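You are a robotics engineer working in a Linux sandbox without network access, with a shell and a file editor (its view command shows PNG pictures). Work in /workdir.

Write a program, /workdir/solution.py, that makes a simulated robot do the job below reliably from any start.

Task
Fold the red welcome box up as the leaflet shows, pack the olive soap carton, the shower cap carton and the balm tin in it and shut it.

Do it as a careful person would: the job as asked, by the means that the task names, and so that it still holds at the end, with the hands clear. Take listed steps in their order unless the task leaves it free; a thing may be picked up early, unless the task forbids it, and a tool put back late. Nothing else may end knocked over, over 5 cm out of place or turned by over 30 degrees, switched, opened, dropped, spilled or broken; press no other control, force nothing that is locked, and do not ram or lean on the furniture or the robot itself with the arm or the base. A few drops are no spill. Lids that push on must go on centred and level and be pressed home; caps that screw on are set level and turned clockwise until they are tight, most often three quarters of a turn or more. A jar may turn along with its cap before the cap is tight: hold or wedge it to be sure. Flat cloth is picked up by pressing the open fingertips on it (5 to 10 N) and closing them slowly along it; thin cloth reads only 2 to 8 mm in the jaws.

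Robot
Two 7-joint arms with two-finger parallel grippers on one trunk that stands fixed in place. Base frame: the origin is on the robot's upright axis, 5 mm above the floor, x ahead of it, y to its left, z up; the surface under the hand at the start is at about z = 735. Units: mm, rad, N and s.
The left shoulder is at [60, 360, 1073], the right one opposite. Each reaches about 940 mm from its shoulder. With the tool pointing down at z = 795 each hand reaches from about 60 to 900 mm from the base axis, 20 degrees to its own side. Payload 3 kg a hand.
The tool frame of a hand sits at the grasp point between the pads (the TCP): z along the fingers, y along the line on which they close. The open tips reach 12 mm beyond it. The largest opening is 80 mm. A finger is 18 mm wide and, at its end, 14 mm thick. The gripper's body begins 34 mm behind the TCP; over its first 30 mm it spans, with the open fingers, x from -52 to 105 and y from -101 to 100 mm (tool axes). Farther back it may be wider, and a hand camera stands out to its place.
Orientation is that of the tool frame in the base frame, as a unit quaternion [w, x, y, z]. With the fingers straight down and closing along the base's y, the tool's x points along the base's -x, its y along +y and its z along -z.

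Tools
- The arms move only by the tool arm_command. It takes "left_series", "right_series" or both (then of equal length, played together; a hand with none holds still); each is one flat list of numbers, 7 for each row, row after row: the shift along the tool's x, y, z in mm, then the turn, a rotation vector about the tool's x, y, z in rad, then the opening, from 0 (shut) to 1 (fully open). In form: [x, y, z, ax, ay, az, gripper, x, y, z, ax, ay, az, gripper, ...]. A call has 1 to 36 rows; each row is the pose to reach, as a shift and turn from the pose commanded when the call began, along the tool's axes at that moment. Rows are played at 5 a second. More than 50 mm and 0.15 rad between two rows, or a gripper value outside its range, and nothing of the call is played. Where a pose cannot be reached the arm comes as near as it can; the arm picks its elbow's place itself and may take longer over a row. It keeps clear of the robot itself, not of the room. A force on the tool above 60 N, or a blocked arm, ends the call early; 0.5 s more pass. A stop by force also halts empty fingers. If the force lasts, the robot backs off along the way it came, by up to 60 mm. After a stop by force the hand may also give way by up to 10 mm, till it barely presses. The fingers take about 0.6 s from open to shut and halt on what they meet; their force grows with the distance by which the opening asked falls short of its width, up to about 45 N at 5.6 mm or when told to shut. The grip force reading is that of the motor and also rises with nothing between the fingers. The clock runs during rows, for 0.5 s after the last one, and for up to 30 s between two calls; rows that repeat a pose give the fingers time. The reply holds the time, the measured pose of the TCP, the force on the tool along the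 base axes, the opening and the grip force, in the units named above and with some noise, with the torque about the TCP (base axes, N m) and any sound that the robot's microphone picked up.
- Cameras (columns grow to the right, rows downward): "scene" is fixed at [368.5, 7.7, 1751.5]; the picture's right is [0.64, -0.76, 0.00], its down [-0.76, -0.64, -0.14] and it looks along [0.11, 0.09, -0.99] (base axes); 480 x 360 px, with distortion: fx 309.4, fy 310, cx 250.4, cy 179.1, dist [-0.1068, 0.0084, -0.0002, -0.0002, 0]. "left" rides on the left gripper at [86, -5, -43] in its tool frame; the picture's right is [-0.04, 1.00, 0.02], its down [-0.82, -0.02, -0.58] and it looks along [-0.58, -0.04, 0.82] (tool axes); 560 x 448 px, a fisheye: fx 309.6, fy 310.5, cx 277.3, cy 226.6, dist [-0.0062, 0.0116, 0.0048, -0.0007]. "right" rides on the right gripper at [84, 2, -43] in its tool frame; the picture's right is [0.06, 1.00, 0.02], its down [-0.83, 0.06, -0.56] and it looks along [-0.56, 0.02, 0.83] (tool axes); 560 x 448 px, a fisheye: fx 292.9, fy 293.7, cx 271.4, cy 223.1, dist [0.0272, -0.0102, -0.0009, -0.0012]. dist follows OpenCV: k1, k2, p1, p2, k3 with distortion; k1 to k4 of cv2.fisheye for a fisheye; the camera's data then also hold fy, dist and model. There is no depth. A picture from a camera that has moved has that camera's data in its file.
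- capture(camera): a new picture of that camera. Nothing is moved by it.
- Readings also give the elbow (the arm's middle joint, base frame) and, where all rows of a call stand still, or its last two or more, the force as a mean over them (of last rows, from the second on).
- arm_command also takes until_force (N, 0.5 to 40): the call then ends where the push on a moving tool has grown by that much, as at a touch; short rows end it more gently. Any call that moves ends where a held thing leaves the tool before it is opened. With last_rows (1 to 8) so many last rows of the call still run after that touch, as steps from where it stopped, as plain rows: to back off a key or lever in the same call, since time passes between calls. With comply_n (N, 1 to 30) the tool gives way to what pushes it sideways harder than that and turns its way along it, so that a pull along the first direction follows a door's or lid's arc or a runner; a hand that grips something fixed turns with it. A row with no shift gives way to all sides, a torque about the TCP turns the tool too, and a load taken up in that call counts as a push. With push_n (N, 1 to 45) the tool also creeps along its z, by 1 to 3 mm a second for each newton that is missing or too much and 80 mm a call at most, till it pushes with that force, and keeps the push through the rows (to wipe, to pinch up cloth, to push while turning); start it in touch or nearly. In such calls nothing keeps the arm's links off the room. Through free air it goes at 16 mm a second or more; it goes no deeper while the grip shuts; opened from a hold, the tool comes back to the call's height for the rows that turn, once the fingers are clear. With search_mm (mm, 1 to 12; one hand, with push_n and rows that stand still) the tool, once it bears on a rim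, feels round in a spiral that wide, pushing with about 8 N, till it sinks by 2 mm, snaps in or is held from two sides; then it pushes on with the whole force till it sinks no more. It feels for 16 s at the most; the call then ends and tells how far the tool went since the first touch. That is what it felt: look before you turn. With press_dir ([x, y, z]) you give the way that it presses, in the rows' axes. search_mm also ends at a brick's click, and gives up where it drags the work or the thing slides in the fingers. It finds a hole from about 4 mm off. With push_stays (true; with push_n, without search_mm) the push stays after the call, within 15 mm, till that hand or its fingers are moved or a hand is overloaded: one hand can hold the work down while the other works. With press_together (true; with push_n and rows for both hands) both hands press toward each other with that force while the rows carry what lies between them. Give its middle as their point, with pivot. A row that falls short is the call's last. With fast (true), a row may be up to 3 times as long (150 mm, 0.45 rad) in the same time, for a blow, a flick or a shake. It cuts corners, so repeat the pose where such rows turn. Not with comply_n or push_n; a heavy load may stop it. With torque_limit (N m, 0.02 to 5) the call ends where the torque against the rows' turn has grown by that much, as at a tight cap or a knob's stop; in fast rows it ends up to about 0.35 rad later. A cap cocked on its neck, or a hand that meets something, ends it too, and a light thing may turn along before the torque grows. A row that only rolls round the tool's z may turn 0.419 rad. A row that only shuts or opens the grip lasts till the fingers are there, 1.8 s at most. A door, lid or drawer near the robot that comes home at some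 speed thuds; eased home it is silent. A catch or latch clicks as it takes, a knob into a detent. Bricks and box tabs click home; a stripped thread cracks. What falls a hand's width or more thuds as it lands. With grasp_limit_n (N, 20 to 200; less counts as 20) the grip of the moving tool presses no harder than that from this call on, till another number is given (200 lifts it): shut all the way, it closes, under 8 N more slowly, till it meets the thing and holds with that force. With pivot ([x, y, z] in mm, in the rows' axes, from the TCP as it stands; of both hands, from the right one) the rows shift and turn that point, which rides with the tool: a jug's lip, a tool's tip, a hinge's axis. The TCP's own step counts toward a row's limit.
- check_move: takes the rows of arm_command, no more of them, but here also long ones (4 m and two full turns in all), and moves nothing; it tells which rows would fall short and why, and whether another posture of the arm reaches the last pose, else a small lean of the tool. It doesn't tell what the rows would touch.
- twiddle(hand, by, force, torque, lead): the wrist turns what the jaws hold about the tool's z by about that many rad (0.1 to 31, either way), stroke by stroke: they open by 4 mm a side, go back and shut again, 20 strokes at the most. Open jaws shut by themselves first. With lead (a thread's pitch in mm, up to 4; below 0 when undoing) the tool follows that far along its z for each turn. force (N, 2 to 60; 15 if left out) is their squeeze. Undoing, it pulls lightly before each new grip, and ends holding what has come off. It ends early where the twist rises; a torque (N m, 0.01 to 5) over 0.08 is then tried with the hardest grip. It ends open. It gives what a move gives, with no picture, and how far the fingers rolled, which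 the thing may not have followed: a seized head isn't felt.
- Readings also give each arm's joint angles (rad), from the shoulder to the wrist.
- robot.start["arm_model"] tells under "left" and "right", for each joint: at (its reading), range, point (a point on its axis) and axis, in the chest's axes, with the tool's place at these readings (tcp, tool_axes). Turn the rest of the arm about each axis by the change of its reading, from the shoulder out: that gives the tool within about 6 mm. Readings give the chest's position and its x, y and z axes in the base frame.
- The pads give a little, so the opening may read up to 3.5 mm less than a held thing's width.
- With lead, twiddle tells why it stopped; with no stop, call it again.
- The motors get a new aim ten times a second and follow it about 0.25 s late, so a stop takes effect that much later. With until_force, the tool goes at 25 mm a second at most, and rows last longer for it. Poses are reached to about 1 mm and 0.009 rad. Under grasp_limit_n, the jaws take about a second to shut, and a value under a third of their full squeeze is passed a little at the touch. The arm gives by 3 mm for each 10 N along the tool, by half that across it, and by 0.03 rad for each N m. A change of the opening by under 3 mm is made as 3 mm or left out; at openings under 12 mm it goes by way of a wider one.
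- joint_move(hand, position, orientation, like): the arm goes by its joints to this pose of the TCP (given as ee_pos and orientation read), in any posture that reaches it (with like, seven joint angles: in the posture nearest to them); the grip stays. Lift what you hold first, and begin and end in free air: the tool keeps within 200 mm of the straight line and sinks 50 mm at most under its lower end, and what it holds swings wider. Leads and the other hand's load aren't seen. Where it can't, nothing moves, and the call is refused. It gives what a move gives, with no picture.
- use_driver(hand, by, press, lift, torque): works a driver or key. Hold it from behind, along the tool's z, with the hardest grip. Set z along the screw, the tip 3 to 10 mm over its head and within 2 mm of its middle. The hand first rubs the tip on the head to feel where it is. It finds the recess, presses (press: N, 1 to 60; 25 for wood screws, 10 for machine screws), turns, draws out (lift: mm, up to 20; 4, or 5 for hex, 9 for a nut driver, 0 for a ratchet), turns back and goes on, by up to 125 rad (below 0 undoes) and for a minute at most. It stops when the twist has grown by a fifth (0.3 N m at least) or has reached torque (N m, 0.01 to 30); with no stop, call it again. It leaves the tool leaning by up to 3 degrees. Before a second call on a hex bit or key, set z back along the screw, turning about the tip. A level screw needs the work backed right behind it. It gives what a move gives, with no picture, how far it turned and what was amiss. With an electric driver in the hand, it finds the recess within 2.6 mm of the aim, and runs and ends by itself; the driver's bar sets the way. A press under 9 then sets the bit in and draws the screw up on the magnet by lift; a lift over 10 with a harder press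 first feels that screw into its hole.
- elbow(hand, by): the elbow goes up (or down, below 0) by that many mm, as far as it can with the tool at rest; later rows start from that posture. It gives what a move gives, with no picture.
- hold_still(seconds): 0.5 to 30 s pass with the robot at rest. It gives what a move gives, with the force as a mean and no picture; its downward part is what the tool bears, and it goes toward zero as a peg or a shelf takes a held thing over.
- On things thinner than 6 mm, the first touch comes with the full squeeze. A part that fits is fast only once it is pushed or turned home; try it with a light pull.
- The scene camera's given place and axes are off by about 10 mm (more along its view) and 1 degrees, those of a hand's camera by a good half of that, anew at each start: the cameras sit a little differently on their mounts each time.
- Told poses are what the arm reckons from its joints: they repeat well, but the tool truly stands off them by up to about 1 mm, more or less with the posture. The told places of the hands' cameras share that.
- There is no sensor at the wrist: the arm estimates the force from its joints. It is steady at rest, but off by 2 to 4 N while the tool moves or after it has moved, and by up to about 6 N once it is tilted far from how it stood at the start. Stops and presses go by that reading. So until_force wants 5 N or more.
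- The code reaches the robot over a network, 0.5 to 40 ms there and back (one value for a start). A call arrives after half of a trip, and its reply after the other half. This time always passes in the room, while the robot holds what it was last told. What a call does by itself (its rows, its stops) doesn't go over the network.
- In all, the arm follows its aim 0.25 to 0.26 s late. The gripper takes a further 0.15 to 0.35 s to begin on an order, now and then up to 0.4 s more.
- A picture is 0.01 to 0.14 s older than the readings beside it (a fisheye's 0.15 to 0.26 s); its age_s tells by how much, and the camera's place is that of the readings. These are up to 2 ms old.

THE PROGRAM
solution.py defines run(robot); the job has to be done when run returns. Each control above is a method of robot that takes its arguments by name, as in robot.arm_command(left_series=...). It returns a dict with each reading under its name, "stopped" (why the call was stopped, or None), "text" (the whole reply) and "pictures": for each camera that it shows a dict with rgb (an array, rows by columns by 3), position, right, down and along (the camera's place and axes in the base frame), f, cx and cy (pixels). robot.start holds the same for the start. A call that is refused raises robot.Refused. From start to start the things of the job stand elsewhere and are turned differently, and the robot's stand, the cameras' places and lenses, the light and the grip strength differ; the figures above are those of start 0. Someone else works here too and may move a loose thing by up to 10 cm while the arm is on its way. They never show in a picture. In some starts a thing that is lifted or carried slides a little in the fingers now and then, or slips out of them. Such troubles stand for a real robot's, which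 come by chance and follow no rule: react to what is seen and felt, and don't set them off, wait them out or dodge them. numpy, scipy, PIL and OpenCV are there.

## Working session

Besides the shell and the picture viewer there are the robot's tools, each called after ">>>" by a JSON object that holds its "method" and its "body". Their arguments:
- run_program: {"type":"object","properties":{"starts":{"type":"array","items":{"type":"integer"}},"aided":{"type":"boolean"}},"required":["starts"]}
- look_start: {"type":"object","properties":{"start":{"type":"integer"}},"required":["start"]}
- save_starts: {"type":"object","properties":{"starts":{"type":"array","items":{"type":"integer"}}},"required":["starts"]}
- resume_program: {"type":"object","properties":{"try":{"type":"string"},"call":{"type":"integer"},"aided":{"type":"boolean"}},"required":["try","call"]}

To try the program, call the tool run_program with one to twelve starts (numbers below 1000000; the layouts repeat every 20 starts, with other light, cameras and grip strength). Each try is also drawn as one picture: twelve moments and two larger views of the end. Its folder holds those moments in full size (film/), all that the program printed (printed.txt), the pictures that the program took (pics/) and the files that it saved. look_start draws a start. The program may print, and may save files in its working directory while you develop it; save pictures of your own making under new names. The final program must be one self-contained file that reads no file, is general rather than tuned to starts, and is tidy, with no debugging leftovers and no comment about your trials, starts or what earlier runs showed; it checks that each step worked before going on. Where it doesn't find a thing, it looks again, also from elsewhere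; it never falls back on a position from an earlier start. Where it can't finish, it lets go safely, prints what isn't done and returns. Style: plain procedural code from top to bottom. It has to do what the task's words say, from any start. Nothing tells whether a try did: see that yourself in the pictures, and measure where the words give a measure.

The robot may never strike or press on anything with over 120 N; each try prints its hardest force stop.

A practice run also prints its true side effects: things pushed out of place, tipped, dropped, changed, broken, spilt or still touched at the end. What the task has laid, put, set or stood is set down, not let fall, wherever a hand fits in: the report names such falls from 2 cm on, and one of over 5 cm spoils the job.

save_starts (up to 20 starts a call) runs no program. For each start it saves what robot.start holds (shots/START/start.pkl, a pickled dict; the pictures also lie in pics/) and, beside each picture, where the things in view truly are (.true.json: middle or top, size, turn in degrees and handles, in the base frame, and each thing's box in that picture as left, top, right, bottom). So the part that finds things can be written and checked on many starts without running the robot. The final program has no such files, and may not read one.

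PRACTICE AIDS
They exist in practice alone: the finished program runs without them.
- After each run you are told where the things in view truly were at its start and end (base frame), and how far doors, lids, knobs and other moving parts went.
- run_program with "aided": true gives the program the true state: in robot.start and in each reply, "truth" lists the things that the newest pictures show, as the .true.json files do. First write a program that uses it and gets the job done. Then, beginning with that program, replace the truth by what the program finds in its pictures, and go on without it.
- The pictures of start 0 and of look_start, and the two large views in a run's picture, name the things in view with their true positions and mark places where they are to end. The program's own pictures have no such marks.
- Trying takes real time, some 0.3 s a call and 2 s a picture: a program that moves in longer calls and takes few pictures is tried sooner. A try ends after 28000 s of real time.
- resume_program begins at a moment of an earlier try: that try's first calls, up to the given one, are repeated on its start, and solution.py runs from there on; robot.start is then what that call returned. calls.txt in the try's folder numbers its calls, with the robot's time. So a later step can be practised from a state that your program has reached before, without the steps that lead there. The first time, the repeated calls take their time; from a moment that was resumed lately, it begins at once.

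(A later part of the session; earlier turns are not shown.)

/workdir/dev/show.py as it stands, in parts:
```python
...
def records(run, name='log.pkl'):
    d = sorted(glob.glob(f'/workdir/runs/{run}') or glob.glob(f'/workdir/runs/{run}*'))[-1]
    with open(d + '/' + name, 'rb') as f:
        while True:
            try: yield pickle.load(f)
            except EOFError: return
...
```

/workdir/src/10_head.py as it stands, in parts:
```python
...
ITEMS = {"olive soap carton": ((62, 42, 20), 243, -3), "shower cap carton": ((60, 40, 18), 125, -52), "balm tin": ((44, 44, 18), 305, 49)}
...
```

>>> {"method": "run_program", "body": {"starts": [40,43,44,45,49,52,55,56], "aided": true}}

```text
start 40: the program ran to its end; ended at 454 s after 240 calls; force stops 0; side effects: none; picture: runs/047_start40/film.png
truly, at the start (base frame, mm): red welcome box middle [495.0, 364.0, 736.0], turned -160.0 degrees; olive soap carton middle [521.0, -55.0, 750.0], turned 176.0 degrees; red welcome box inside top [496.0, 363.0, 738.0], turned -160.0 degrees; shower cap carton middle [558.0, -138.0, 748.0], turned 170.0 degrees; balm tin middle [443.0, -22.0, 748.0], turned 136.0 degrees; fire extinguisher middle [817.0, -223.0, 902.0], turned -167.0 degrees; red welcome box front wall middle [463.0, 451.0, 736.0], turned to -0.0 degrees (shut 90.0, open 0.0); red welcome box wall top middle [453.0, 478.0, 736.0], turned to -0.0 degrees (shut 90.0, open 0.0); red welcome box right side middle [390.0, 325.0, 736.0], turned to -0.0 degrees (shut 90.0, open 0.0); red welcome box right front ear middle [358.0, 412.0, 736.0], turned to -0.0 degrees (shut 90.0, open 0.0); red welcome box inner wall middle [443.0, 504.0, 736.0], turned to -0.0 degrees (shut 90.0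, open 0.0); red welcome box back wall middle [527.0, 278.0, 736.0], turned to -0.0 degrees (shut 90.0, open 0.0); red welcome box left side middle [600.0, 403.0, 736.0], turned to -0.0 degrees (shut 90.0, open 0.0); red welcome box left front ear middle [568.0, 490.0, 736.0], turned to -0.0 degrees (shut 90.0, open 0.0); red welcome box right back ear middle [422.0, 239.0, 736.0], turned to 0.0 degrees (shut 90.0, open 0.0); red welcome box left back ear middle [632.0, 317.0, 736.0], turned to 0.0 degrees (shut 90.0, open 0.0)
truly, at the end (base frame, mm): red welcome box middle [482.0, 337.0, 736.0], turned -14.0 degrees; olive soap carton middle [523.0, -57.0, 750.0], turned 176.0 degrees; red welcome box inside top [483.0, 339.0, 738.0], turned -14.0 degrees; shower cap carton middle [559.0, -140.0, 748.0], turned 169.0 degrees; balm tin middle [445.0, -23.0, 748.0], turned 135.0 degrees; red welcome box right back ear middle [558.0, 385.0, 766.0], turned to 86.8 degrees (shut 90.0, open 0.0); red welcome box left front ear middle [406.0, 289.0, 767.0], turned to 85.4 degrees (shut 90.0, open 0.0); red welcome box back wall middle [504.0, 427.0, 736.0], turned to -0.2 degrees (shut 90.0, open 0.0); red welcome box right lid wing middle [624.0, 490.0, 736.0], turned to 0.5 degrees (shut 90.0, open 0.0); red welcome box left side middle [394.0, 359.0, 761.0], turned to 79.4 degrees (shut 90.0, open 0.0); red welcome box right side middle [570.0, 316.0, 762.0], turned to 81.0 degrees (shut 90.0, open 0.0); red welcome box lid middle [525.0, 512.0, 736.0], turned to 0.1 degrees (shut 90.0, open 0.0); red welcome box left back ear middle [437.0, 416.0, 767.0], turned to 86.3 degrees (shut 90.0, open 0.0); red welcome box inner wall middle [446.0, 193.0, 744.0], turned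 to 0.0 degrees (shut 90.0, open 0.0); red welcome box wall top middle [453.0, 220.0, 741.0], turned to 0.3 degrees (shut 90.0, open 0.0); red welcome box front wall middle [460.0, 248.0, 739.0], turned to 5.4 degrees (shut 90.0, open 0.0)
truly, parts that move: red welcome box front wall turns from 90 (shut) to 0 (open) degrees: -0 at the start, -0 to 6.7 on the way, 5.4 at the end; red welcome box wall top turns from 90 (shut) to 0 (open) degrees: -0 at the start, -1 to 4.9 on the way, 0.3 at the end; red welcome box right side turns from 90 (shut) to 0 (open) degrees: -0 at the start, -0 to 136.1 on the way, 81 at the end; red welcome box right front ear turns from 90 (shut) to 0 (open) degrees: -0 at the start, -3.2 to 152.4 on the way, 85.7 at the end; red welcome box inner wall turns from 90 (shut) to 0 (open) degrees: -0 at the start, -0.6 to 4.3 on the way, 0 at the end; red welcome box back wall turns from 90 (shut) to 0 (open) degrees: -0 at the start, -1.3 to -0 on the way, -0.2 at the end; red welcome box left side turns from 90 (shut) to 0 (open) degrees: -0 at the start, -0 to 134.1 on the way, 79.4 at the end; red welcome box left front ear turns from 90 (shut) to 0 (open) degrees: -0 at the start, -0.2 to 151.6 on the way, 85.4 at the end
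Not yet done: fold up the sides - a hand met something on its way
Not yet done: fold and lock the front wall

start 43: the program crashed; ended at 486 s after 241 calls; force stops 0; side effects: none; picture: runs/047_start43/film.png
truly, at the start (base frame, mm): red welcome box middle [461.0, 357.0, 734.0], turned 8.0 degrees; olive soap carton middle [429.0, -38.0, 748.0], turned 5.0 degrees; red welcome box inside top [461.0, 359.0, 736.0], turned 8.0 degrees; shower cap carton middle [400.0, -103.0, 746.0], turned 88.0 degrees; balm tin middle [392.0, -196.0, 746.0], turned -33.0 degrees; toiletries tray middle [412.0, -105.0, 739.0], turned 163.0 degrees; fire extinguisher middle [663.0, -349.0, 899.0], turned -178.0 degrees; red welcome box left side middle [350.0, 342.0, 734.0], turned to -0.0 degrees (shut 90.0, open 0.0); red welcome box front wall middle [474.0, 266.0, 734.0], turned to -0.0 degrees (shut 90.0, open 0.0); red welcome box left front ear middle [363.0, 251.0, 734.0], turned to -0.0 degrees (shut 90.0, open 0.0); red welcome box wall top middle [478.0, 237.0, 734.0], turned to -0.0 degrees (shut 90.0, open 0.0); red welcome box inner wall middle [481.0, 209.0, 734.0], turned to -0.0 degrees (shut 90.0, open 0.0); red welcome box back wall middle [449.0, 449.0, 734.0], turned to -0.0 degrees (shut 90.0, open 0.0); red welcome box left back ear middle [338.0, 433.0, 734.0], turned to 0.0 degrees (shut 90.0, open 0.0); red welcome box right side middle [572.0, 372.0, 734.0], turned to -0.0 degrees (shut 90.0, open 0.0); red welcome box right front ear middle [585.0, 281.0, 734.0], turned to -0.0 degrees (shut 90.0, open 0.0)
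truly, at the end (base frame, mm): red welcome box middle [439.0, 141.0, 734.0], turned -10.0 degrees; olive soap carton middle [429.0, -38.0, 748.0], turned 5.0 degrees; red welcome box inside top [439.0, 142.0, 736.0], turned -10.0 degrees; shower cap carton middle [400.0, -103.0, 746.0], turned 88.0 degrees; balm tin middle [392.0, -196.0, 746.0], turned -33.0 degrees; red welcome box right side middle [524.0, 125.0, 760.0], turned to 90.4 degrees (shut 90.0, open 0.0); red welcome box wall top middle [428.0, 78.0, 786.0], turned to 88.5 degrees (shut 90.0, open 0.0); red welcome box inner wall middle [428.0, 82.0, 760.0], turned to 90.7 degrees (shut 90.0, open 0.0); red welcome box front wall middle [427.0, 75.0, 760.0], turned to 89.4 degrees (shut 90.0, open 0.0); red welcome box right back ear middle [507.0, 194.0, 760.0], turned to 86.9 degrees (shut 90.0, open 0.0); red welcome box back wall middle [454.0, 225.0, 751.0], turned to 40.7 degrees (shut 90.0, open 0.0); red welcome box left side middle [353.0, 156.0, 760.0], turned to 89.2 degrees (shut 90.0, open 0.0); red welcome box left back ear middle [393.0, 215.0, 760.0], turned to 86.3 degrees (shut 90.0, open 0.0); red welcome box right lid wing middle [566.0, 274.0, 810.0], turned to 0.5 degrees (shut 90.0, open 0.0); red welcome box lid middle [466.0, 290.0, 808.0], turned to -0.1 degrees (shut 90.0, open 0.0); toiletries tray middle [412.0, -105.0, 739.0], turned 163.0 degrees
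truly, parts that move: red welcome box left side turns from 90 (shut) to 0 (open) degrees: -0 at the start, -0 to 134.2 on the way, 89.2 at the end; red welcome box front wall turns from 90 (shut) to 0 (open) degrees: -0 at the start, -0 to 91.5 on the way, 89.4 at the end; red welcome box left front ear turns from 90 (shut) to 0 (open) degrees: -0 at the start, -0.5 to 154.2 on the way, 89.6 at the end; red welcome box wall top turns from 90 (shut) to 0 (open) degrees: -0 at the start, -0.9 to 98.5 on the way, 88.5 at the end; red welcome box inner wall turns from 90 (shut) to 0 (open) degrees: -0 at the start, -0.6 to 110.8 on the way, 90.7 at the end; red welcome box back wall turns from 90 (shut) to 0 (open) degrees: -0 at the start, -0.7 to 90.5 on the way, 40.7 at the end; red welcome box left back ear turns from 90 (shut) to 0 (open) degrees: 0 at the start, -0.4 to 153.4 on the way, 86.3 at the end; red welcome box right side turns from 90 (shut) to 0 (open) degrees: -0 at the start, -0 to 135.8 on the way, 90.4 at the end
Not yet done: fold and lock the front wall
Not yet done: crease the back wall - a hand could not reach its place
Traceback (most recent call last):
  File "solution.py", line 1360, in try_step
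    if step():
       ~~~~^^
  File "solution.py", line 1056, in fold_back
    let_go("left", 30, 100)
    ~~~~~~^^^^^^^^^^^^^^^^^
  File "solution.py", line 897, in let_go
    move({hand: [shifted(state[hand], -back * state[hand][1][:, 2])]}, speed=120)
    ~~~~^^^^^^^^^^^^^^^^^^^^^^^^^^^^^^^^^^^^^^^^^^^^^^^^^^^^^^^^^^^^^^^^^^^^^^^^^
  File "solution.py", line 269, in move
    raise RuntimeError("a hand could not reach its place" if outcome == "short" else "a hand met something on its way")
RuntimeError: a hand could not reach its place

During handling of the above exception, another exception occurred:

Traceback (most recent call last):
  File "solution.py", line 1379, in run
    while steps and try_step(*steps[0]):
                    ~~~~~~~~^^^^^^^^^^^
  File "solution.py", line 1367, in try_step
    look({})
    ~~~~^^^^
  File "solution.py", line 771, in look
    travel({hand: (within_reach(hand, to_world((0, v, height)) + 150 * level(headings[hand])), attitude(headings[hand]), 80) for hand in HANDS}, height)
    ~~~~~~^^^^^^^^^^^^^^^^^^^^^^^^^^^^^^^^^^^^^^^^^^^^^^^^^^^^^^^^^^^^^^^^^^^^^^^^^^^^^^^^^^^^^^^^^^^^^^^^^^^^^^^^^^^^^^^^^^^^^^^^^^^^^^^^^^^^^^^^^^^^^^
  File "solution.py", line 302, in travel
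    move(across, wait=1)
    ~~~~^^^^^^^^^^^^^^^^
  File "solution.py", line 269, in move
    raise RuntimeError("a hand could not reach its place" if outcome == "short" else "a hand met something on its way")
RuntimeError: a hand could not reach its place

start 44: the program crashed; ended at 343 s after 158 calls; force stops 0; side effects: none; picture: runs/047_start44/film.png
truly, at the start (base frame, mm): red welcome box middle [523.0, 251.0, 751.0], turned 24.0 degrees; olive soap carton middle [650.0, -154.0, 763.0], turned -111.0 degrees; red welcome box inside top [523.0, 253.0, 753.0], turned 24.0 degrees; shower cap carton middle [571.0, -209.0, 762.0], turned -126.0 degrees; balm tin middle [474.0, -228.0, 763.0], turned -5.0 degrees; red welcome box right side middle [626.0, 296.0, 751.0], turned to -0.0 degrees (shut 90.0, open 0.0); red welcome box right back ear middle [589.0, 380.0, 751.0], turned to 0.0 degrees (shut 90.0, open 0.0); red welcome box back wall middle [487.0, 336.0, 751.0], turned to -0.0 degrees (shut 90.0, open 0.0); red welcome box right front ear middle [663.0, 211.0, 751.0], turned to -0.0 degrees (shut 90.0, open 0.0); red welcome box front wall middle [560.0, 166.0, 751.0], turned to -0.0 degrees (shut 90.0, open 0.0); red welcome box right lid wing middle [543.0, 458.0, 751.0], turned to 0.0 degrees (shut 90.0, open 0.0); box leaflet middle [795.0, 193.0, 882.0], turned -86.0 degrees; red welcome box lid middle [452.0, 415.0, 751.0], turned to -0.0 degrees (shut 90.0, open 0.0); red welcome box wall top middle [572.0, 140.0, 751.0], turned to -0.0 degrees (shut 90.0, open 0.0); red welcome box left side middle [421.0, 206.0, 751.0], turned to -0.0 degrees (shut 90.0, open 0.0); red welcome box left back ear middle [384.0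, 290.0, 751.0], turned to 0.0 degrees (shut 90.0, open 0.0)
truly, at the end (base frame, mm): red welcome box middle [478.0, 94.0, 751.0], turned -10.0 degrees; olive soap carton middle [650.0, -154.0, 763.0], turned -111.0 degrees; red welcome box inside top [478.0, 95.0, 753.0], turned -10.0 degrees; shower cap carton middle [571.0, -209.0, 762.0], turned -126.0 degrees; balm tin middle [474.0, -228.0, 763.0], turned -5.0 degrees; red welcome box right side middle [563.0, 79.0, 777.0], turned to 90.3 degrees (shut 90.0, open 0.0); red welcome box wall top middle [467.0, 31.0, 802.0], turned to 89.0 degrees (shut 90.0, open 0.0); red welcome box inner wall middle [468.0, 35.0, 777.0], turned to 90.2 degrees (shut 90.0, open 0.0); red welcome box front wall middle [467.0, 28.0, 777.0], turned to 89.4 degrees (shut 90.0, open 0.0); red welcome box right back ear middle [546.0, 148.0, 776.0], turned to 86.7 degrees (shut 90.0, open 0.0); red welcome box back wall middle [493.0, 179.0, 768.0], turned to 40.5 degrees (shut 90.0, open 0.0); red welcome box left side middle [392.0, 108.0, 777.0], turned to 89.2 degrees (shut 90.0, open 0.0); red welcome box left back ear middle [432.0, 168.0, 777.0], turned to 85.4 degrees (shut 90.0, open 0.0); red welcome box right lid wing middle [604.0, 229.0, 826.0], turned to 0.4 degrees (shut 90.0, open 0.0); red welcome box lid middle [504.0, 244.0, 824.0], turned to -0.2 degrees (shut 90.0, open 0.0); toiletries tray middle [572.0, -197.0, 755.0], turned 109.0 degrees
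truly, parts that move: red welcome box right side turns from 90 (shut) to 0 (open) degrees: -0 at the start, -0 to 134.8 on the way, 90.3 at the end; red welcome box right back ear turns from 90 (shut) to 0 (open) degrees: 0 at the start, -1.1 to 152.5 on the way, 86.7 at the end; red welcome box back wall turns from 90 (shut) to 0 (open) degrees: -0 at the start, -0.4 to 90.5 on the way, 40.5 at the end; red welcome box right front ear turns from 90 (shut) to 0 (open) degrees: -0 at the start, -1.1 to 150.7 on the way, 89.6 at the end; red welcome box front wall turns from 90 (shut) to 0 (open) degrees: -0 at the start, -0 to 91.7 on the way, 89.4 at the end; red welcome box right lid wing turns from 90 (shut) to 0 (open) degrees: 0 at the start, 0 to 0.4 on the way, 0.4 at the end; red welcome box lid turns from 90 (shut) to 0 (open) degrees: -0 at the start, -0.2 to 1.2 on the way, -0.2 at the end; red welcome box wall top turns from 90 (shut) to 0 (open) degrees: -0 at the start, -0 to 98.5 on the way, 89 at the end
Not yet done: crease the back wall - a hand could not reach its place
Traceback (most recent call last):
  File "solution.py", line 1360, in try_step
    if step():
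       ~~~~^^
  File "solution.py", line 1056, in fold_back
    let_go("left", 30, 100)
    ~~~~~~^^^^^^^^^^^^^^^^^
  File "solution.py", line 897, in let_go
    move({hand: [shifted(state[hand], -back * state[hand][1][:, 2])]}, speed=120)
    ~~~~^^^^^^^^^^^^^^^^^^^^^^^^^^^^^^^^^^^^^^^^^^^^^^^^^^^^^^^^^^^^^^^^^^^^^^^^^
  File "solution.py", line 269, in move
    raise RuntimeError("a hand could not reach its place" if outcome == "short" else "a hand met something on its way")
RuntimeError: a hand could not reach its place

During handling of the above exception, another exception occurred:

Traceback (most recent call last):
  File "solution.py", line 1379, in run
    while steps and try_step(*steps[0]):
                    ~~~~~~~~^^^^^^^^^^^
  File "solution.py", line 1367, in try_step
    look({})
    ~~~~^^^^
  File "solution.py", line 771, in look
    travel({hand: (within_reach(hand, to_world((0, v, height)) + 150 * level(headings[hand])), attitude(headings[hand]), 80) for hand in HANDS}, height)
    ~~~~~~^^^^^^^^^^^^^^^^^^^^^^^^^^^^^^^^^^^^^^^^^^^^^^^^^^^^^^^^^^^^^^^^^^^^^^^^^^^^^^^^^^^^^^^^^^^^^^^^^^^^^^^^^^^^^^^^^^^^^^^^^^^^^^^^^^^^^^^^^^^^^^
  File "solution.py", line 302, in travel
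    move(across, wait=1)
    ~~~~^^^^^^^^^^^^^^^^
  File "solution.py", line 269, in move
    raise RuntimeError("a hand could not reach its place" if outcome == "short" else "a hand met something on its way")
RuntimeError: a hand could not reach its place

start 45: the program ran to its end; ended at 205 s after 95 calls; force stops 0; side effects: welcome box right side is still touched; picture: runs/047_start45/film.png
truly, at the start (base frame, mm): red welcome box middle [571.0, 240.0, 732.0], turned -6.0 degrees; olive soap carton middle [733.0, -164.0, 744.0], turned -75.0 degrees; red welcome box inside top [571.0, 241.0, 734.0], turned -6.0 degrees; shower cap carton middle [643.0, -167.0, 744.0], turned 122.0 degrees; balm tin middle [574.0, -179.0, 744.0], turned -84.0 degrees; red welcome box front wall middle [561.0, 148.0, 732.0], turned to -0.0 degrees (shut 90.0, open 0.0); red welcome box wall top middle [557.0, 119.0, 732.0], turned to -0.0 degrees (shut 90.0, open 0.0); red welcome box inner wall middle [554.0, 91.0, 732.0], turned to -0.0 degrees (shut 90.0, open 0.0); red welcome box left front ear middle [449.0, 160.0, 732.0], turned to -0.0 degrees (shut 90.0, open 0.0); red welcome box left side middle [460.0, 252.0, 732.0], turned to -0.0 degrees (shut 90.0, open 0.0); red welcome box right front ear middle [672.0, 135.0, 732.0], turned to -0.0 degrees (shut 90.0, open 0.0); red welcome box right side middle [682.0, 227.0, 732.0], turned to -0.0 degrees (shut 90.0, open 0.0); toiletries tray middle [652.0, -172.0, 737.0], turned 85.0 degrees; red welcome box back wall middle [581.0, 331.0, 732.0], turned to -0.0 degrees (shut 90.0, open 0.0); red welcome box left back ear middle [470.0, 343.0, 732.0], turned to 0.0 degrees (shut 90.0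, open 0.0); box leaflet middle [838.0, 166.0, 863.0], turned -93.0 degrees
truly, at the end (base frame, mm): red welcome box middle [520.0, 110.0, 732.0], turned 64.0 degrees; olive soap carton middle [733.0, -164.0, 744.0], turned -75.0 degrees; red welcome box inside top [518.0, 111.0, 734.0], turned 64.0 degrees; shower cap carton middle [643.0, -167.0, 744.0], turned 122.0 degrees; balm tin middle [574.0, -179.0, 744.0], turned -84.0 degrees; red welcome box right side middle [560.0, 193.0, 758.0], turned to 75.9 degrees (shut 90.0, open 0.0); red welcome box right back ear middle [478.0, 234.0, 757.0], turned to -1.4 degrees (shut 90.0, open 0.0); red welcome box right front ear middle [644.0, 154.0, 757.0], turned to -1.3 degrees (shut 90.0, open 0.0); red welcome box left front ear middle [563.0, -12.0, 757.0], turned to -0.1 degrees (shut 90.0, open 0.0); red welcome box left side middle [480.0, 28.0, 757.0], turned to 79.2 degrees (shut 90.0, open 0.0); red welcome box back wall middle [437.0, 150.0, 732.0], turned to -0.2 degrees (shut 90.0, open 0.0); red welcome box front wall middle [603.0, 70.0, 732.0], turned to 0.0 degrees (shut 90.0, open 0.0); red welcome box wall top middle [629.0, 57.0, 732.0], turned to -0.0 degrees (shut 90.0, open 0.0); red welcome box right lid wing middle [400.0, 280.0, 732.0], turned to 0.0 degrees (shut 90.0, open 0.0); red welcome box left back ear middle [398.0, 68.0, 757.0], turned to -0.1 degrees (shut 90.0, open 0.0); red welcome box inner wall middle [655.0, 45.0, 732.0], turned to -0.0 degrees (shut 90.0, open 0.0)
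truly, parts that move: red welcome box front wall turns from 90 (shut) to 0 (open) degrees: -0 at the start, -0 to -0 on the way, 0 at the end; red welcome box wall top turns from 90 (shut) to 0 (open) degrees: -0 at the start, -0 to -0 on the way, -0 at the end; red welcome box inner wall turns from 90 (shut) to 0 (open) degrees: -0 at the start, -0 to -0 on the way, -0 at the end; red welcome box left front ear turns from 90 (shut) to 0 (open) degrees: -0 at the start, -0.1 to -0 on the way, -0.1 at the end; red welcome box left side turns from 90 (shut) to 0 (open) degrees: -0 at the start, -0 to 134.1 on the way, 79.2 at the end; red welcome box right front ear turns from 90 (shut) to 0 (open) degrees: -0 at the start, -1.6 to -0 on the way, -1.3 at the end; red welcome box right side turns from 90 (shut) to 0 (open) degrees: -0 at the start, -0 to 135.1 on the way, 75.9 at the end; red welcome box back wall turns from 90 (shut) to 0 (open) degrees: -0 at the start, -0.2 to 0.1 on the way, -0.2 at the end
Not yet done: fold in the ears - a hand met something on its way
Not yet done: fold in the ears - a hand met something on its way

start 49: the program crashed; ended at 369 s after 170 calls; force stops 0; side effects: none; picture: runs/047_start49/film.png
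truly, at the start (base frame, mm): red welcome box middle [487.0, 215.0, 744.0], turned 175.0 degrees; olive soap carton middle [485.0, -209.0, 757.0], turned -108.0 degrees; red welcome box inside top [487.0, 213.0, 746.0], turned 175.0 degrees; shower cap carton middle [418.0, -177.0, 756.0], turned -166.0 degrees; balm tin middle [563.0, -210.0, 756.0], turned 167.0 degrees; toiletries tray middle [497.0, -204.0, 749.0], turned -100.0 degrees; red welcome box left side middle [599.0, 205.0, 744.0], turned to -0.0 degrees (shut 90.0, open 0.0); red welcome box back wall middle [480.0, 123.0, 744.0], turned to -0.0 degrees (shut 90.0, open 0.0); red welcome box left back ear middle [591.0, 114.0, 744.0], turned to 0.0 degrees (shut 90.0, open 0.0); red welcome box front wall middle [495.0, 307.0, 744.0], turned to -0.0 degrees (shut 90.0, open 0.0); red welcome box left front ear middle [606.0, 298.0, 744.0], turned to -0.0 degrees (shut 90.0, open 0.0); red welcome box wall top middle [497.0, 335.0, 744.0], turned to -0.0 degrees (shut 90.0, open 0.0); red welcome box lid flap middle [466.0, -46.0, 744.0], turned to 0.0 degrees (shut 90.0, open 0.0); box leaflet middle [794.0, 129.0, 875.0], turned -96.0 degrees; red welcome box inner wall middle [500.0, 364.0, 744.0], turned to -0.0 degrees (shut 90.0, open 0.0); red welcome box right side middle [375.0, 224.0, 744.0], turned to -0.0 degrees (shut 90.0, open 0.0)
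truly, at the end (base frame, mm): red welcome box middle [485.0, 100.0, 744.0], turned -10.0 degrees; olive soap carton middle [485.0, -209.0, 757.0], turned -108.0 degrees; red welcome box inside top [485.0, 101.0, 746.0], turned -10.0 degrees; shower cap carton middle [418.0, -177.0, 756.0], turned -166.0 degrees; balm tin middle [563.0, -210.0, 756.0], turned 167.0 degrees; red welcome box right side middle [570.0, 85.0, 770.0], turned to 90.2 degrees (shut 90.0, open 0.0); red welcome box wall top middle [474.0, 37.0, 795.0], turned to 89.1 degrees (shut 90.0, open 0.0); red welcome box inner wall middle [475.0, 41.0, 770.0], turned to 90.1 degrees (shut 90.0, open 0.0); red welcome box front wall middle [473.0, 34.0, 770.0], turned to 89.4 degrees (shut 90.0, open 0.0); red welcome box right back ear middle [553.0, 153.0, 770.0], turned to 86.6 degrees (shut 90.0, open 0.0); red welcome box back wall middle [500.0, 184.0, 761.0], turned to 40.8 degrees (shut 90.0, open 0.0); red welcome box left side middle [399.0, 115.0, 770.0], turned to 89.2 degrees (shut 90.0, open 0.0); red welcome box left back ear middle [439.0, 174.0, 770.0], turned to 85.5 degrees (shut 90.0, open 0.0); red welcome box right lid wing middle [611.0, 234.0, 820.0], turned to 0.5 degrees (shut 90.0, open 0.0); red welcome box lid middle [511.0, 249.0, 818.0], turned to -0.0 degrees (shut 90.0, open 0.0); box leaflet middle [794.0, 129.0, 875.0], turned -96.0 degrees
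truly, parts that move: red welcome box left side turns from 90 (shut) to 0 (open) degrees: -0 at the start, -0 to 134.6 on the way, 89.2 at the end; red welcome box back wall turns from 90 (shut) to 0 (open) degrees: -0 at the start, -0.7 to 90.5 on the way, 40.8 at the end; red welcome box left back ear turns from 90 (shut) to 0 (open) degrees: 0 at the start, -0.8 to 151.8 on the way, 85.5 at the end; red welcome box front wall turns from 90 (shut) to 0 (open) degrees: -0 at the start, -0 to 91.5 on the way, 89.4 at the end; red welcome box left front ear turns from 90 (shut) to 0 (open) degrees: -0 at the start, -0.8 to 152.1 on the way, 89.6 at the end; red welcome box wall top turns from 90 (shut) to 0 (open) degrees: -0 at the start, -0 to 98 on the way, 89.1 at the end; red welcome box lid flap turns from 90 (shut) to 0 (open) degrees: 0 at the start, 0 to 0.1 on the way, 0.1 at the end; red welcome box inner wall turns from 90 (shut) to 0 (open) degrees: -0 at the start, -0 to 111.1 on the way, 90.1 at the end
Not yet done: crease the back wall - a hand could not reach its place
Traceback (most recent call last):
  File "solution.py", line 1360, in try_step
    if step():
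       ~~~~^^
  File "solution.py", line 1056, in fold_back
    let_go("left", 30, 100)
    ~~~~~~^^^^^^^^^^^^^^^^^
  File "solution.py", line 897, in let_go
    move({hand: [shifted(state[hand], -back * state[hand][1][:, 2])]}, speed=120)
    ~~~~^^^^^^^^^^^^^^^^^^^^^^^^^^^^^^^^^^^^^^^^^^^^^^^^^^^^^^^^^^^^^^^^^^^^^^^^^
  File "solution.py", line 269, in move
    raise RuntimeError("a hand could not reach its place" if outcome == "short" else "a hand met something on its way")
RuntimeError: a hand could not reach its place

During handling of the above exception, another exception occurred:

Traceback (most recent call last):
  File "solution.py", line 1379, in run
    while steps and try_step(*steps[0]):
                    ~~~~~~~~^^^^^^^^^^^
  File "solution.py", line 1367, in try_step
    look({})
    ~~~~^^^^
  File "solution.py", line 771, in look
    travel({hand: (within_reach(hand, to_world((0, v, height)) + 150 * level(headings[hand])), attitude(headings[hand]), 80) for hand in HANDS}, height)
    ~~~~~~^^^^^^^^^^^^^^^^^^^^^^^^^^^^^^^^^^^^^^^^^^^^^^^^^^^^^^^^^^^^^^^^^^^^^^^^^^^^^^^^^^^^^^^^^^^^^^^^^^^^^^^^^^^^^^^^^^^^^^^^^^^^^^^^^^^^^^^^^^^^^^
  File "solution.py", line 302, in travel
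    move(across, wait=1)
    ~~~~^^^^^^^^^^^^^^^^
  File "solution.py", line 269, in move
    raise RuntimeError("a hand could not reach its place" if outcome == "short" else "a hand met something on its way")
RuntimeError: a hand could not reach its place

start 52: the program ran to its end; ended at 655 s after 318 calls; force stops 0; side effects: wb cap broken; wb cap was dropped, not set down; shower cap carton was let fall 27 cm into its place; picture: runs/047_start52/film.png
truly, at the start (base frame, mm): red welcome box middle [492.0, 163.0, 746.0], turned 23.0 degrees; olive soap carton middle [653.0, -167.0, 759.0], turned -97.0 degrees; red welcome box inside top [491.0, 165.0, 748.0], turned 23.0 degrees; shower cap carton middle [581.0, -144.0, 758.0], turned -100.0 degrees; balm tin middle [502.0, -152.0, 758.0], turned -158.0 degrees; toiletries tray middle [579.0, -162.0, 751.0], turned 97.0 degrees; red welcome box right side middle [595.0, 207.0, 746.0], turned to -0.0 degrees (shut 90.0, open 0.0); red welcome box right back ear middle [560.0, 291.0, 746.0], turned to 0.0 degrees (shut 90.0, open 0.0); red welcome box back wall middle [456.0, 248.0, 746.0], turned to -0.0 degrees (shut 90.0, open 0.0); red welcome box right front ear middle [631.0, 122.0, 746.0], turned to -0.0 degrees (shut 90.0, open 0.0); red welcome box front wall middle [528.0, 78.0, 746.0], turned to -0.0 degrees (shut 90.0, open 0.0); red welcome box wall top middle [539.0, 52.0, 746.0], turned to -0.0 degrees (shut 90.0, open 0.0); red welcome box right lid wing middle [514.0, 370.0, 746.0], turned to 0.0 degrees (shut 90.0, open 0.0); red welcome box left side middle [389.0, 120.0, 746.0], turned to -0.0 degrees (shut 90.0, open 0.0); red welcome box lid middle [422.0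, 329.0, 746.0], turned to -0.0 degrees (shut 90.0, open 0.0); red welcome box inner wall middle [550.0, 25.0, 746.0], turned to -0.0 degrees (shut 90.0, open 0.0)
truly, at the end (base frame, mm): red welcome box middle [553.0, 75.0, 746.0], turned 0.0 degrees; olive soap carton middle [550.0, 79.0, 758.0], turned -90.0 degrees; red welcome box inside top [553.0, 77.0, 748.0], turned 0.0 degrees; shower cap carton middle [572.0, -166.0, 758.0], turned -94.0 degrees; balm tin middle [501.0, -162.0, 758.0], turned -159.0 degrees; red welcome box lid flap middle [552.0, 274.0, 875.0], turned to 65.6 degrees (shut 90.0, open 0.0); red welcome box left lid wing middle [470.0, 220.0, 833.0], turned to 90.3 degrees (shut 90.0, open 0.0); red welcome box wall top middle [554.0, 12.0, 797.0], turned to 88.8 degrees (shut 90.0, open 0.0); red welcome box lid middle [552.0, 230.0, 816.0], turned to -0.2 degrees (shut 90.0, open 0.0); red welcome box inner wall middle [554.0, 16.0, 772.0], turned to 90.3 degrees (shut 90.0, open 0.0); red welcome box front wall middle [554.0, 9.0, 772.0], turned to 89.4 degrees (shut 90.0, open 0.0); red welcome box left side middle [466.0, 75.0, 772.0], turned to 89.1 degrees (shut 90.0, open 0.0); red welcome box right lid wing middle [634.0, 222.0, 833.0], turned to 90.0 degrees (shut 90.0, open 0.0); red welcome box left back ear middle [494.0, 141.0, 772.0], turned to 85.2 degrees (shut 90.0, open 0.0); red welcome box right side middle [640.0, 76.0, 772.0], turned to 90.1 degrees (shut 90.0, open 0.0); red welcome box right back ear middle [611.0, 141.0, 772.0], turned to 86.4 degrees (shut 90.0, open 0.0)
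truly, parts that move: red welcome box right side turns from 90 (shut) to 0 (open) degrees: -0 at the start, -0 to 135.9 on the way, 90.1 at the end; red welcome box right back ear turns from 90 (shut) to 0 (open) degrees: 0 at the start, -2.8 to 153.5 on the way, 86.4 at the end; red welcome box back wall turns from 90 (shut) to 0 (open) degrees: -0 at the start, -0.3 to 90.5 on the way, 38.4 at the end; red welcome box right front ear turns from 90 (shut) to 0 (open) degrees: -0 at the start, -2.9 to 150.3 on the way, 89.6 at the end; red welcome box front wall turns from 90 (shut) to 0 (open) degrees: -0 at the start, -0 to 91.6 on the way, 89.4 at the end; red welcome box wall top turns from 90 (shut) to 0 (open) degrees: -0 at the start, -0 to 98.5 on the way, 88.8 at the end; red welcome box right lid wing turns from 90 (shut) to 0 (open) degrees: 0 at the start, 0 to 153.6 on the way, 90 at the end; red welcome box left side turns from 90 (shut) to 0 (open) degrees: -0 at the start, -0 to 134.4 on the way, 89.1 at the end
Not yet done: pack the toiletries - the shower cap carton was not found
Not yet done: pack the toiletries - the shower cap carton was not found

start 55: the program crashed; ended at 342 s after 158 calls; force stops 0; side effects: none; picture: runs/047_start55/film.png
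truly, at the start (base frame, mm): red welcome box middle [671.0, 201.0, 732.0], turned 120.0 degrees; olive soap carton middle [601.0, -223.0, 744.0], turned 107.0 degrees; red welcome box inside top [670.0, 200.0, 733.0], turned 120.0 degrees; shower cap carton middle [521.0, -228.0, 743.0], turned 121.0 degrees; balm tin middle [660.0, -186.0, 744.0], turned 142.0 degrees; red welcome box right back ear middle [535.0, 251.0, 732.0], turned to 0.0 degrees (shut 90.0, open 0.0); red welcome box back wall middle [592.0, 154.0, 732.0], turned to -0.0 degrees (shut 90.0, open 0.0); red welcome box right lid wing middle [463.0, 195.0, 732.0], turned to 0.0 degrees (shut 90.0, open 0.0); red welcome box right side middle [614.0, 298.0, 732.0], turned to 0.0 degrees (shut 90.0, open 0.0); red welcome box lid middle [517.0, 110.0, 732.0], turned to -0.0 degrees (shut 90.0, open 0.0); red welcome box lid flap middle [446.0, 68.0, 732.0], turned to 0.0 degrees (shut 90.0, open 0.0); red welcome box right front ear middle [694.0, 344.0, 732.0], turned to -0.0 degrees (shut 90.0, open 0.0); toiletries tray middle [604.0, -207.0, 736.0], turned -78.0 degrees; red welcome box left back ear middle [649.0, 58.0, 732.0], turned to 0.0 degrees (shut 90.0, open 0.0); red welcome box left lid wing middle [565.0, 21.0, 732.0], turned to 0.0 degrees (shut 90.0, open 0.0); red welcome box front wall middle [751.0, 248.0, 732.0], turned to -0.0 degrees (shut 90.0, open 0.0)
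truly, at the end (base frame, mm): red welcome box middle [565.0, 111.0, 732.0], turned -10.0 degrees; olive soap carton middle [601.0, -223.0, 744.0], turned 107.0 degrees; red welcome box inside top [565.0, 112.0, 733.0], turned -10.0 degrees; shower cap carton middle [521.0, -228.0, 743.0], turned 121.0 degrees; balm tin middle [660.0, -186.0, 744.0], turned 142.0 degrees; red welcome box right side middle [650.0, 96.0, 757.0], turned to 90.0 degrees (shut 90.0, open 0.0); red welcome box wall top middle [554.0, 48.0, 783.0], turned to 89.0 degrees (shut 90.0, open 0.0); red welcome box front wall middle [553.0, 45.0, 757.0], turned to 89.4 degrees (shut 90.0, open 0.0); red welcome box inner wall middle [555.0, 52.0, 758.0], turned to 90.2 degrees (shut 90.0, open 0.0); red welcome box right back ear middle [633.0, 165.0, 757.0], turned to 86.5 degrees (shut 90.0, open 0.0); red welcome box back wall middle [580.0, 196.0, 748.0], turned to 40.7 degrees (shut 90.0, open 0.0); red welcome box left side middle [479.0, 126.0, 757.0], turned to 89.2 degrees (shut 90.0, open 0.0); red welcome box left back ear middle [519.0, 185.0, 758.0], turned to 85.5 degrees (shut 90.0, open 0.0); red welcome box right lid wing middle [691.0, 245.0, 807.0], turned to 0.3 degrees (shut 90.0, open 0.0); red welcome box lid middle [591.0, 261.0, 805.0], turned to -0.1 degrees (shut 90.0, open 0.0); toiletries tray middle [604.0, -207.0, 736.0], turned -78.0 degrees
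truly, parts that move: red welcome box right back ear turns from 90 (shut) to 0 (open) degrees: 0 at the start, -1.7 to 153.9 on the way, 86.5 at the end; red welcome box back wall turns from 90 (shut) to 0 (open) degrees: -0 at the start, -0.5 to 90.6 on the way, 40.7 at the end; red welcome box right lid wing turns from 90 (shut) to 0 (open) degrees: 0 at the start, 0 to 0.3 on the way, 0.3 at the end; red welcome box right side turns from 90 (shut) to 0 (open) degrees: 0 at the start, -0.1 to 135.2 on the way, 90 at the end; red welcome box lid turns from 90 (shut) to 0 (open) degrees: -0 at the start, -0.7 to 1.2 on the way, -0.1 at the end; red welcome box lid flap turns from 90 (shut) to 0 (open) degrees: 0 at the start, 0 to 0 on the way, -0 at the end; red welcome box right front ear turns from 90 (shut) to 0 (open) degrees: -0 at the start, -1.8 to 150.8 on the way, 89.6 at the end; red welcome box left back ear turns from 90 (shut) to 0 (open) degrees: 0 at the start, -0.3 to 151.9 on the way, 85.5 at the end
Not yet done: crease the back wall - a hand could not reach its place
Traceback (most recent call last):
  File "solution.py", line 1360, in try_step
    if step():
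       ~~~~^^
  File "solution.py", line 1056, in fold_back
    let_go("left", 30, 100)
    ~~~~~~^^^^^^^^^^^^^^^^^
  File "solution.py", line 897, in let_go
    move({hand: [shifted(state[hand], -back * state[hand][1][:, 2])]}, speed=120)
    ~~~~^^^^^^^^^^^^^^^^^^^^^^^^^^^^^^^^^^^^^^^^^^^^^^^^^^^^^^^^^^^^^^^^^^^^^^^^^
  File "solution.py", line 269, in move
    raise RuntimeError("a hand could not reach its place" if outcome == "short" else "a hand met something on its way")
RuntimeError: a hand could not reach its place

During handling of the above exception, another exception occurred:

Traceback (most recent call last):
  File "solution.py", line 1379, in run
    while steps and try_step(*steps[0]):
                    ~~~~~~~~^^^^^^^^^^^
  File "solution.py", line 1367, in try_step
    look({})
    ~~~~^^^^
  File "solution.py", line 771, in look
    travel({hand: (within_reach(hand, to_world((0, v, height)) + 150 * level(headings[hand])), attitude(headings[hand]), 80) for hand in HANDS}, height)
    ~~~~~~^^^^^^^^^^^^^^^^^^^^^^^^^^^^^^^^^^^^^^^^^^^^^^^^^^^^^^^^^^^^^^^^^^^^^^^^^^^^^^^^^^^^^^^^^^^^^^^^^^^^^^^^^^^^^^^^^^^^^^^^^^^^^^^^^^^^^^^^^^^^^^
  File "solution.py", line 302, in travel
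    move(across, wait=1)
    ~~~~^^^^^^^^^^^^^^^^
  File "solution.py", line 269, in move
    raise RuntimeError("a hand could not reach its place" if outcome == "short" else "a hand met something on its way")
RuntimeError: a hand could not reach its place

start 56: the program ran to its end; ended at 678 s after 304 calls; force stops 0; side effects: none; picture: runs/047_start56/film.png
truly, at the start (base frame, mm): red welcome box middle [586.0, 183.0, 733.0], turned 27.0 degrees; olive soap carton middle [685.0, -223.0, 744.0], turned -76.0 degrees; red welcome box inside top [585.0, 184.0, 734.0], turned 27.0 degrees; shower cap carton middle [665.0, -144.0, 744.0], turned 70.0 degrees; balm tin middle [702.0, -39.0, 744.0], turned 177.0 degrees; red welcome box back wall middle [543.0, 265.0, 733.0], turned to -0.0 degrees (shut 90.0, open 0.0); red welcome box right back ear middle [643.0, 316.0, 733.0], turned to 0.0 degrees (shut 90.0, open 0.0); red welcome box right lid wing middle [591.0, 391.0, 733.0], turned to 0.0 degrees (shut 90.0, open 0.0); red welcome box lid middle [503.0, 342.0, 733.0], turned to -0.0 degrees (shut 90.0, open 0.0); red welcome box right side middle [685.0, 235.0, 733.0], turned to -0.0 degrees (shut 90.0, open 0.0); red welcome box lid flap middle [465.0, 415.0, 733.0], turned to 0.0 degrees (shut 90.0, open 0.0); red welcome box left lid wing middle [412.0, 298.0, 733.0], turned to 0.0 degrees (shut 90.0, open 0.0); red welcome box left back ear middle [444.0, 213.0, 733.0], turned to 0.0 degrees (shut 90.0, open 0.0); red welcome box left side middle [486.0, 131.0, 733.0], turned to -0.0 degrees (shut 90.0, open 0.0); red welcome box front wall middle [628.0, 101.0, 733.0], turned to -0.0 degrees (shut 90.0, open 0.0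); red welcome box right front ear middle [728.0, 153.0, 733.0], turned to -0.0 degrees (shut 90.0, open 0.0)
truly, at the end (base frame, mm): red welcome box inside top [586.0, 80.0, 734.0], turned 11.0 degrees; red welcome box right back ear middle [632.0, 152.0, 759.0], turned to 89.5 degrees (shut 90.0, open 0.0); red welcome box left side middle [502.0, 62.0, 759.0], turned to 89.8 degrees (shut 90.0, open 0.0); red welcome box left lid wing middle [505.0, 68.0, 762.0], turned to 90.4 degrees (shut 90.0, open 0.0); red welcome box left front ear middle [542.0, 6.0, 759.0], turned to 89.6 degrees (shut 90.0, open 0.0); red welcome box right lid wing middle [666.0, 99.0, 762.0], turned to 89.7 degrees (shut 90.0, open 0.0); red welcome box right side middle [672.0, 95.0, 759.0], turned to 90.0 degrees (shut 90.0, open 0.0); red welcome box wall top middle [599.0, 16.0, 784.0], turned to 88.5 degrees (shut 90.0, open 0.0); red welcome box lid middle [585.0, 86.0, 781.0], turned to 95.3 degrees (shut 90.0, open 0.0); red welcome box back wall middle [574.0, 145.0, 759.0], turned to 87.7 degrees (shut 90.0, open 0.0); red welcome box inner wall middle [598.0, 20.0, 759.0], turned to 90.7 degrees (shut 90.0, open 0.0); red welcome box front wall middle [599.0, 13.0, 759.0], turned to 89.4 degrees (shut 90.0, open 0.0); red welcome box lid flap middle [597.0, 25.0, 756.0], turned to 84.3 degrees (shut 90.0, open 0.0); box leaflet middle [987.0, 91.0, 864.0], turned -80.0 degrees; toiletries tray middle [691.0, -138.0, 737.0], turned -12.0 degrees; yellow t-shirt middle [752.0, 590.0, 759.0], its own corners (two of the hem, then the upper outer ends) [[687.0, 592.0, 733.0], [736.0, 515.0, 733.0], [773.0, 496.0, 733.0], [689.0, 659.0, 733.0]], the middle of its top edge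 [854.0, 595.0, 733.0], 20% lying open
truly, parts that move: red welcome box back wall turns from 90 (shut) to 0 (open) degrees: -0 at the start, -0.6 to 90.5 on the way, 87.7 at the end; red welcome box right back ear turns from 90 (shut) to 0 (open) degrees: 0 at the start, -1.5 to 153.7 on the way, 89.5 at the end; red welcome box right lid wing turns from 90 (shut) to 0 (open) degrees: 0 at the start, 0 to 153.5 on the way, 89.7 at the end; red welcome box lid turns from 90 (shut) to 0 (open) degrees: -0 at the start, -0.3 to 95.4 on the way, 95.3 at the end; red welcome box right side turns from 90 (shut) to 0 (open) degrees: -0 at the start, -0 to 135.1 on the way, 90 at the end; red welcome box lid flap turns from 90 (shut) to 0 (open) degrees: 0 at the start, -0.6 to 115.4 on the way, 84.3 at the end; red welcome box left lid wing turns from 90 (shut) to 0 (open) degrees: 0 at the start, 0 to 155 on the way, 90.4 at the end; red welcome box left back ear turns from 90 (shut) to 0 (open) degrees: 0 at the start, -0.1 to 149.6 on the way, 89.4 at the end
```

```bash
cd /workdir; G=1 python3 dev/show.py 047_start52 pack | cut -c1-190 | head -64; grep -E "pick|down" runs/047_start52/log.txt
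```

```text
== pack
218 t485 L(-80.6,285.5,270.3)F(-1,0,0)w79.9 R(-85.2,-234.9,269.8)F(1,0,2)w79.9 box(1,0,0,0) S+90 S-89 FE+90 FE-90 BE+86 BE-85 FW89 WT89 IW90 BW38 W+90 W-90 FL66
== pack oliv
219 t487 R(-104.6,-193.6,280.3)F(0,-1,2)
220 t487
221 t488
223 t494 R(100.0,-244.1,99.6)F(1,-1,2)
224 t495
226 t498 R(98.2,-244.5,62.0)F(2,1,3)w60.8
227 t499 R(98.5,-244.6,30.4)F(3,1,3)
228 t502 R(98.2,-244.8,12.2)F(1,0,2)
229 t504 R(98.2,-244.7,12.1)F(2,0,2)w43.4
230 t505 R(97.8,-244.7,26.4)F(1,0,2)
231 t506 R(98.6,-244.5,76.1)F(3,0,0)
232 t510 R(-3.4,1.5,76.0)F(2,-1,1)
233 t512 R(-2.2,1.9,37.9)F(1,0,1)
234 t516 R(-3.2,2.3,10.8)F(2,1,4) [R.body~S+:6 R.body~S-:5 R.cam~FW:6 R.cam~WT:7] STOP 
235 t518 R(-3.2,2.3,10.8)F(2,1,3)w51.3 [R.body~S+:6 R.body~S-:5 R.cam~FW:7 R.cam~WT:7]
236 t519 R(-3.4,2.2,111.1)F(1,1,3)
== pack show
237 t523 R(-104.6,-194.4,280.7)F(2,2,0)w79.9 box(1,1,0,0)
238 t524
239 t525
241 t529 R(27.2,-220.2,99.3)F(0,0,4)
242 t530
244 t533 R(25.9,-219.8,62.0)F(1,1,4)w77.0
245 t535 R(26.1,-219.4,29.4)F(1,0,2)
246 t537 R(25.9,-219.3,11.9)F(1,1,4)
247 t540 R(25.0,-219.8,12.3)F(1,0,4)w49.0 | heard: crack
248 t542 R(25.4,-219.6,11.8)F(2,0,3)w79.9
249 t543 R(25.3,-219.8,26.7)F(4,1,0)
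250 t544 R(25.2,-219.9,75.4)F(3,-1,2)
251 t547 R(-104.5,-194.1,279.8)F(3,1,3)
252 t548
253 t549
255 t553 R(26.8,-209.5,99.8)F(3,-1,2)
256 t554
258 t556 R(25.5,-209.7,61.7)F(0,3,3)w68.0
259 t558 R(25.9,-209.5,29.9)F(1,1,1)
260 t560 R(25.9,-209.7,11.9)F(3,0,4)
261 t565 R(26.0,-209.6,11.8)F(2,0,4)w0.9
262 t567 R(26.0,-209.6,11.8)F(2,0,4)w79.9
263 t568 R(25.2,-209.6,26.6)F(1,0,2)
264 t569 R(25.5,-209.9,75.5)F(1,-1,1)
265 t572 R(-104.4,-194.5,280.8)F(4,0,2)
266 t573
267 t574
269 t578 R(90.3,-267.8,100.7)F(3,0,3)
270 t580
272 t582 R(88.5,-265.8,61.8)F(1,-1,2)w67.9
273 t584 R(89.1,-265.4,29.7)F(1,-1,3)
274 t586 R(89.2,-265.0,11.7)F(2,0,2)
275 t589 R(89.2,-265.9,12.1)F(1,1,2)w44.3
276 t590 R(89.2,-265.6,26.2)F(-1,0,1)w40.9
277 t591 R(88.6,-265.9,76.1)F(2,-1,1)w38.0
278 t594 R(-104.9,-193.7,279.0)F(3,1,1)w79.9 | heard: thud
279 t595
280 t596
282 t600 R(-13.7,-165.2,279.9)F(1,1,2)
283 t601
284 t602
286 t606 R(-123.4,-33.1,279.3)F(3,0,2)
287 t608
288 t609
# 204 set_tray_down
# look set_tray_down wrong 0.022 share 0.87 0.87 x=553(-3,-1) y=75(+1,0) yaw=0(0,0) BW=38(+1,0) tipped=0(0,0) FL=66(+4,+5)
# pick {'heading': 263.1, 'width': 42.9, 'opening': 60.9, 'room': 9.0, 'place': [652.6, -168.7], 'height': 12.2}
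# down [-3.20818636  2.29194161 10.82568552] 43.4
# pick {'heading': 171.2, 'width': 59.0, 'opening': 77.0, 'room': 9.0, 'place': [579.9, -143.6], 'height': 11.9}
# pick {'heading': 172.3, 'width': 48.9, 'opening': 66.9, 'room': 9.0, 'place': [580.6, -134.6], 'height': 11.9}
# pick {'heading': 171.5, 'width': 48.9, 'opening': 66.9, 'room': 9.0, 'place': [643.1, -189.6], 'height': 11.7}
```

```bash
cd /workdir && cat > tmp/g.py <<'EOF'
import sys, glob; sys.path.insert(0,'dev')
from show import *
for d in sorted(glob.glob('runs/0[234]*')):
    if not os.path.exists(d+'/log.pkl'): continue
    out=[]; prev=None
    for r in records(d[5:]):
        if r['tag'].startswith('pack') and r['kw'].get('grasp_limit_n'):
            T={t['name']:t for t in r.get('truth',[])}
            n=[k for k in ITEMS if k.startswith(r['tag'][5:])] if len(r['tag'])>5 else []
            sz=T.get(n[0],{}).get('size') if n else None
            out.append(f"{r['tag'][5:]} w{r['right_gripper_width']:.1f} f{r['right_gripper_force']:.0f} {sz} {'CRACK' if 'crack' in r['text'] else ''}")
    if out: print(d, ' | '.join(out))
for r in records('047_start52'):
    if r['n'] in (246,247,248,250): 
        print(r['n'], r['text'].split('\n')[-3:], [t for t in r['truth'] if 'shower' in t['name']])
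EOF
python3 tmp/g.py; ls runs/047_start52/pics | tail -12
```

```text
runs/039_start6 oliv w42.0 f21 [63.0, 43.0, 19.0]  | show w58.0 f19 [60.0, 40.0, 18.0]  | balm w45.8 f21 [47.0, 47.0, 17.0] 
runs/047_start52 oliv w43.4 f18 [65.0, 44.0, 21.0]  | show w49.0 f17 [60.0, 40.0, 18.0] CRACK | show w0.9 f0 [60.0, 40.0, 18.0]  | show w44.3 f13 [60.0, 40.0, 18.0] 
runs/047_start56 oliv w38.8 f18 [58.0, 39.0, 19.0]  | show w58.4 f16 [60.0, 40.0, 18.0]  | balm w44.4 f17 [46.0, 46.0, 17.0] 
246 ["right joints allow a turn about the tool's z of: [2.269, -4.887]", 'chest position: [0.0, 0.0, 1073.0]', 'chest axes: [[1.0, 0.0, 0.0], [0.0, 1.0, 0.0], [0.0, 0.0, 1.0]]'] [{'name': 'shower cap carton', 'centre': [581.0, -144.0, 758.0], 'size': [60.0, 40.0, 18.0], 'yaw': -100.0, 'tilt': 0, 'foot_top_z': [749.0, 767.0]}]
247 ['chest position: [-0.1, 0.0, 1073.0]', 'chest axes: [[1.0, 0.0, 0.0001], [0.0, 1.0, 0.0001], [-0.0001, -0.0001, 1.0]]', 'heard: crack'] [{'name': 'shower cap carton', 'centre': [580.0, -145.0, 758.0], 'size': [60.0, 40.0, 18.0], 'yaw': -99.0, 'tilt': 0, 'foot_top_z': [749.0, 767.0]}]
248 ["right joints allow a turn about the tool's z of: [2.269, -4.887]", 'chest position: [0.0, 0.0, 1073.0]', 'chest axes: [[1.0, 0.0, 0.0], [0.0, 1.0, 0.0], [0.0, 0.0, 1.0]]'] [{'name': 'shower cap carton', 'centre': [582.0, -135.0, 758.0], 'size': [60.0, 40.0, 18.0], 'yaw': -98.0, 'tilt': 0, 'foot_top_z': [749.0, 767.0]}]
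250 ["right joints allow a turn about the tool's z of: [2.094, -4.887]", 'chest position: [0.0, 0.0, 1073.0]', 'chest axes: [[1.0, 0.0, 0.0], [0.0, 1.0, 0.0], [0.0, 0.0, 1.0]]'] [{'name': 'shower cap carton', 'centre': [582.0, -135.0, 758.0], 'size': [60.0, 40.0, 18.0], 'yaw': -98.0, 'tilt': 0, 'foot_top_z': [749.0, 767.0]}]
343_left.json
343_left.png
344_right.json
344_right.png
350_right.json
350_right.png
354_right.json
354_right.png
358_right.json
358_right.png
362_right.json
362_right.png
```

```bash
cd /workdir && ls runs/047_start52/pics/*right.png | tail -18 | xargs -n1 basename | tr '\n' ' '; sed -n '240,272p' runs/047_start52/calls.txt | grep -i capture | cut -c1-100
```

```text
255_right.png 261_right.png 264_right.png 280_right.png 283_right.png 295_right.png 298_right.png 310_right.png 313_right.png 323_right.png 328_right.png 332_right.png 336_right.png 344_right.png 350_right.png 354_right.png 358_right.png 362_right.png 240 525.1 s capture
243 530.2 s capture
254 548.7 s capture
257 553.7 s capture
268 574.0 s capture
271 579.5 s capture
```

```bash
cd /workdir && python3 -c "
import cv2, numpy as np
ims=[cv2.imread(f'runs/047_start52/pics/{n}_right.png') for n in (283,298,313,323)]
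cv2.imwrite('tmp/a.png', np.vstack([np.hstack(ims[:2]),np.hstack(ims[2:])]))"
```

```text
(no output)
```

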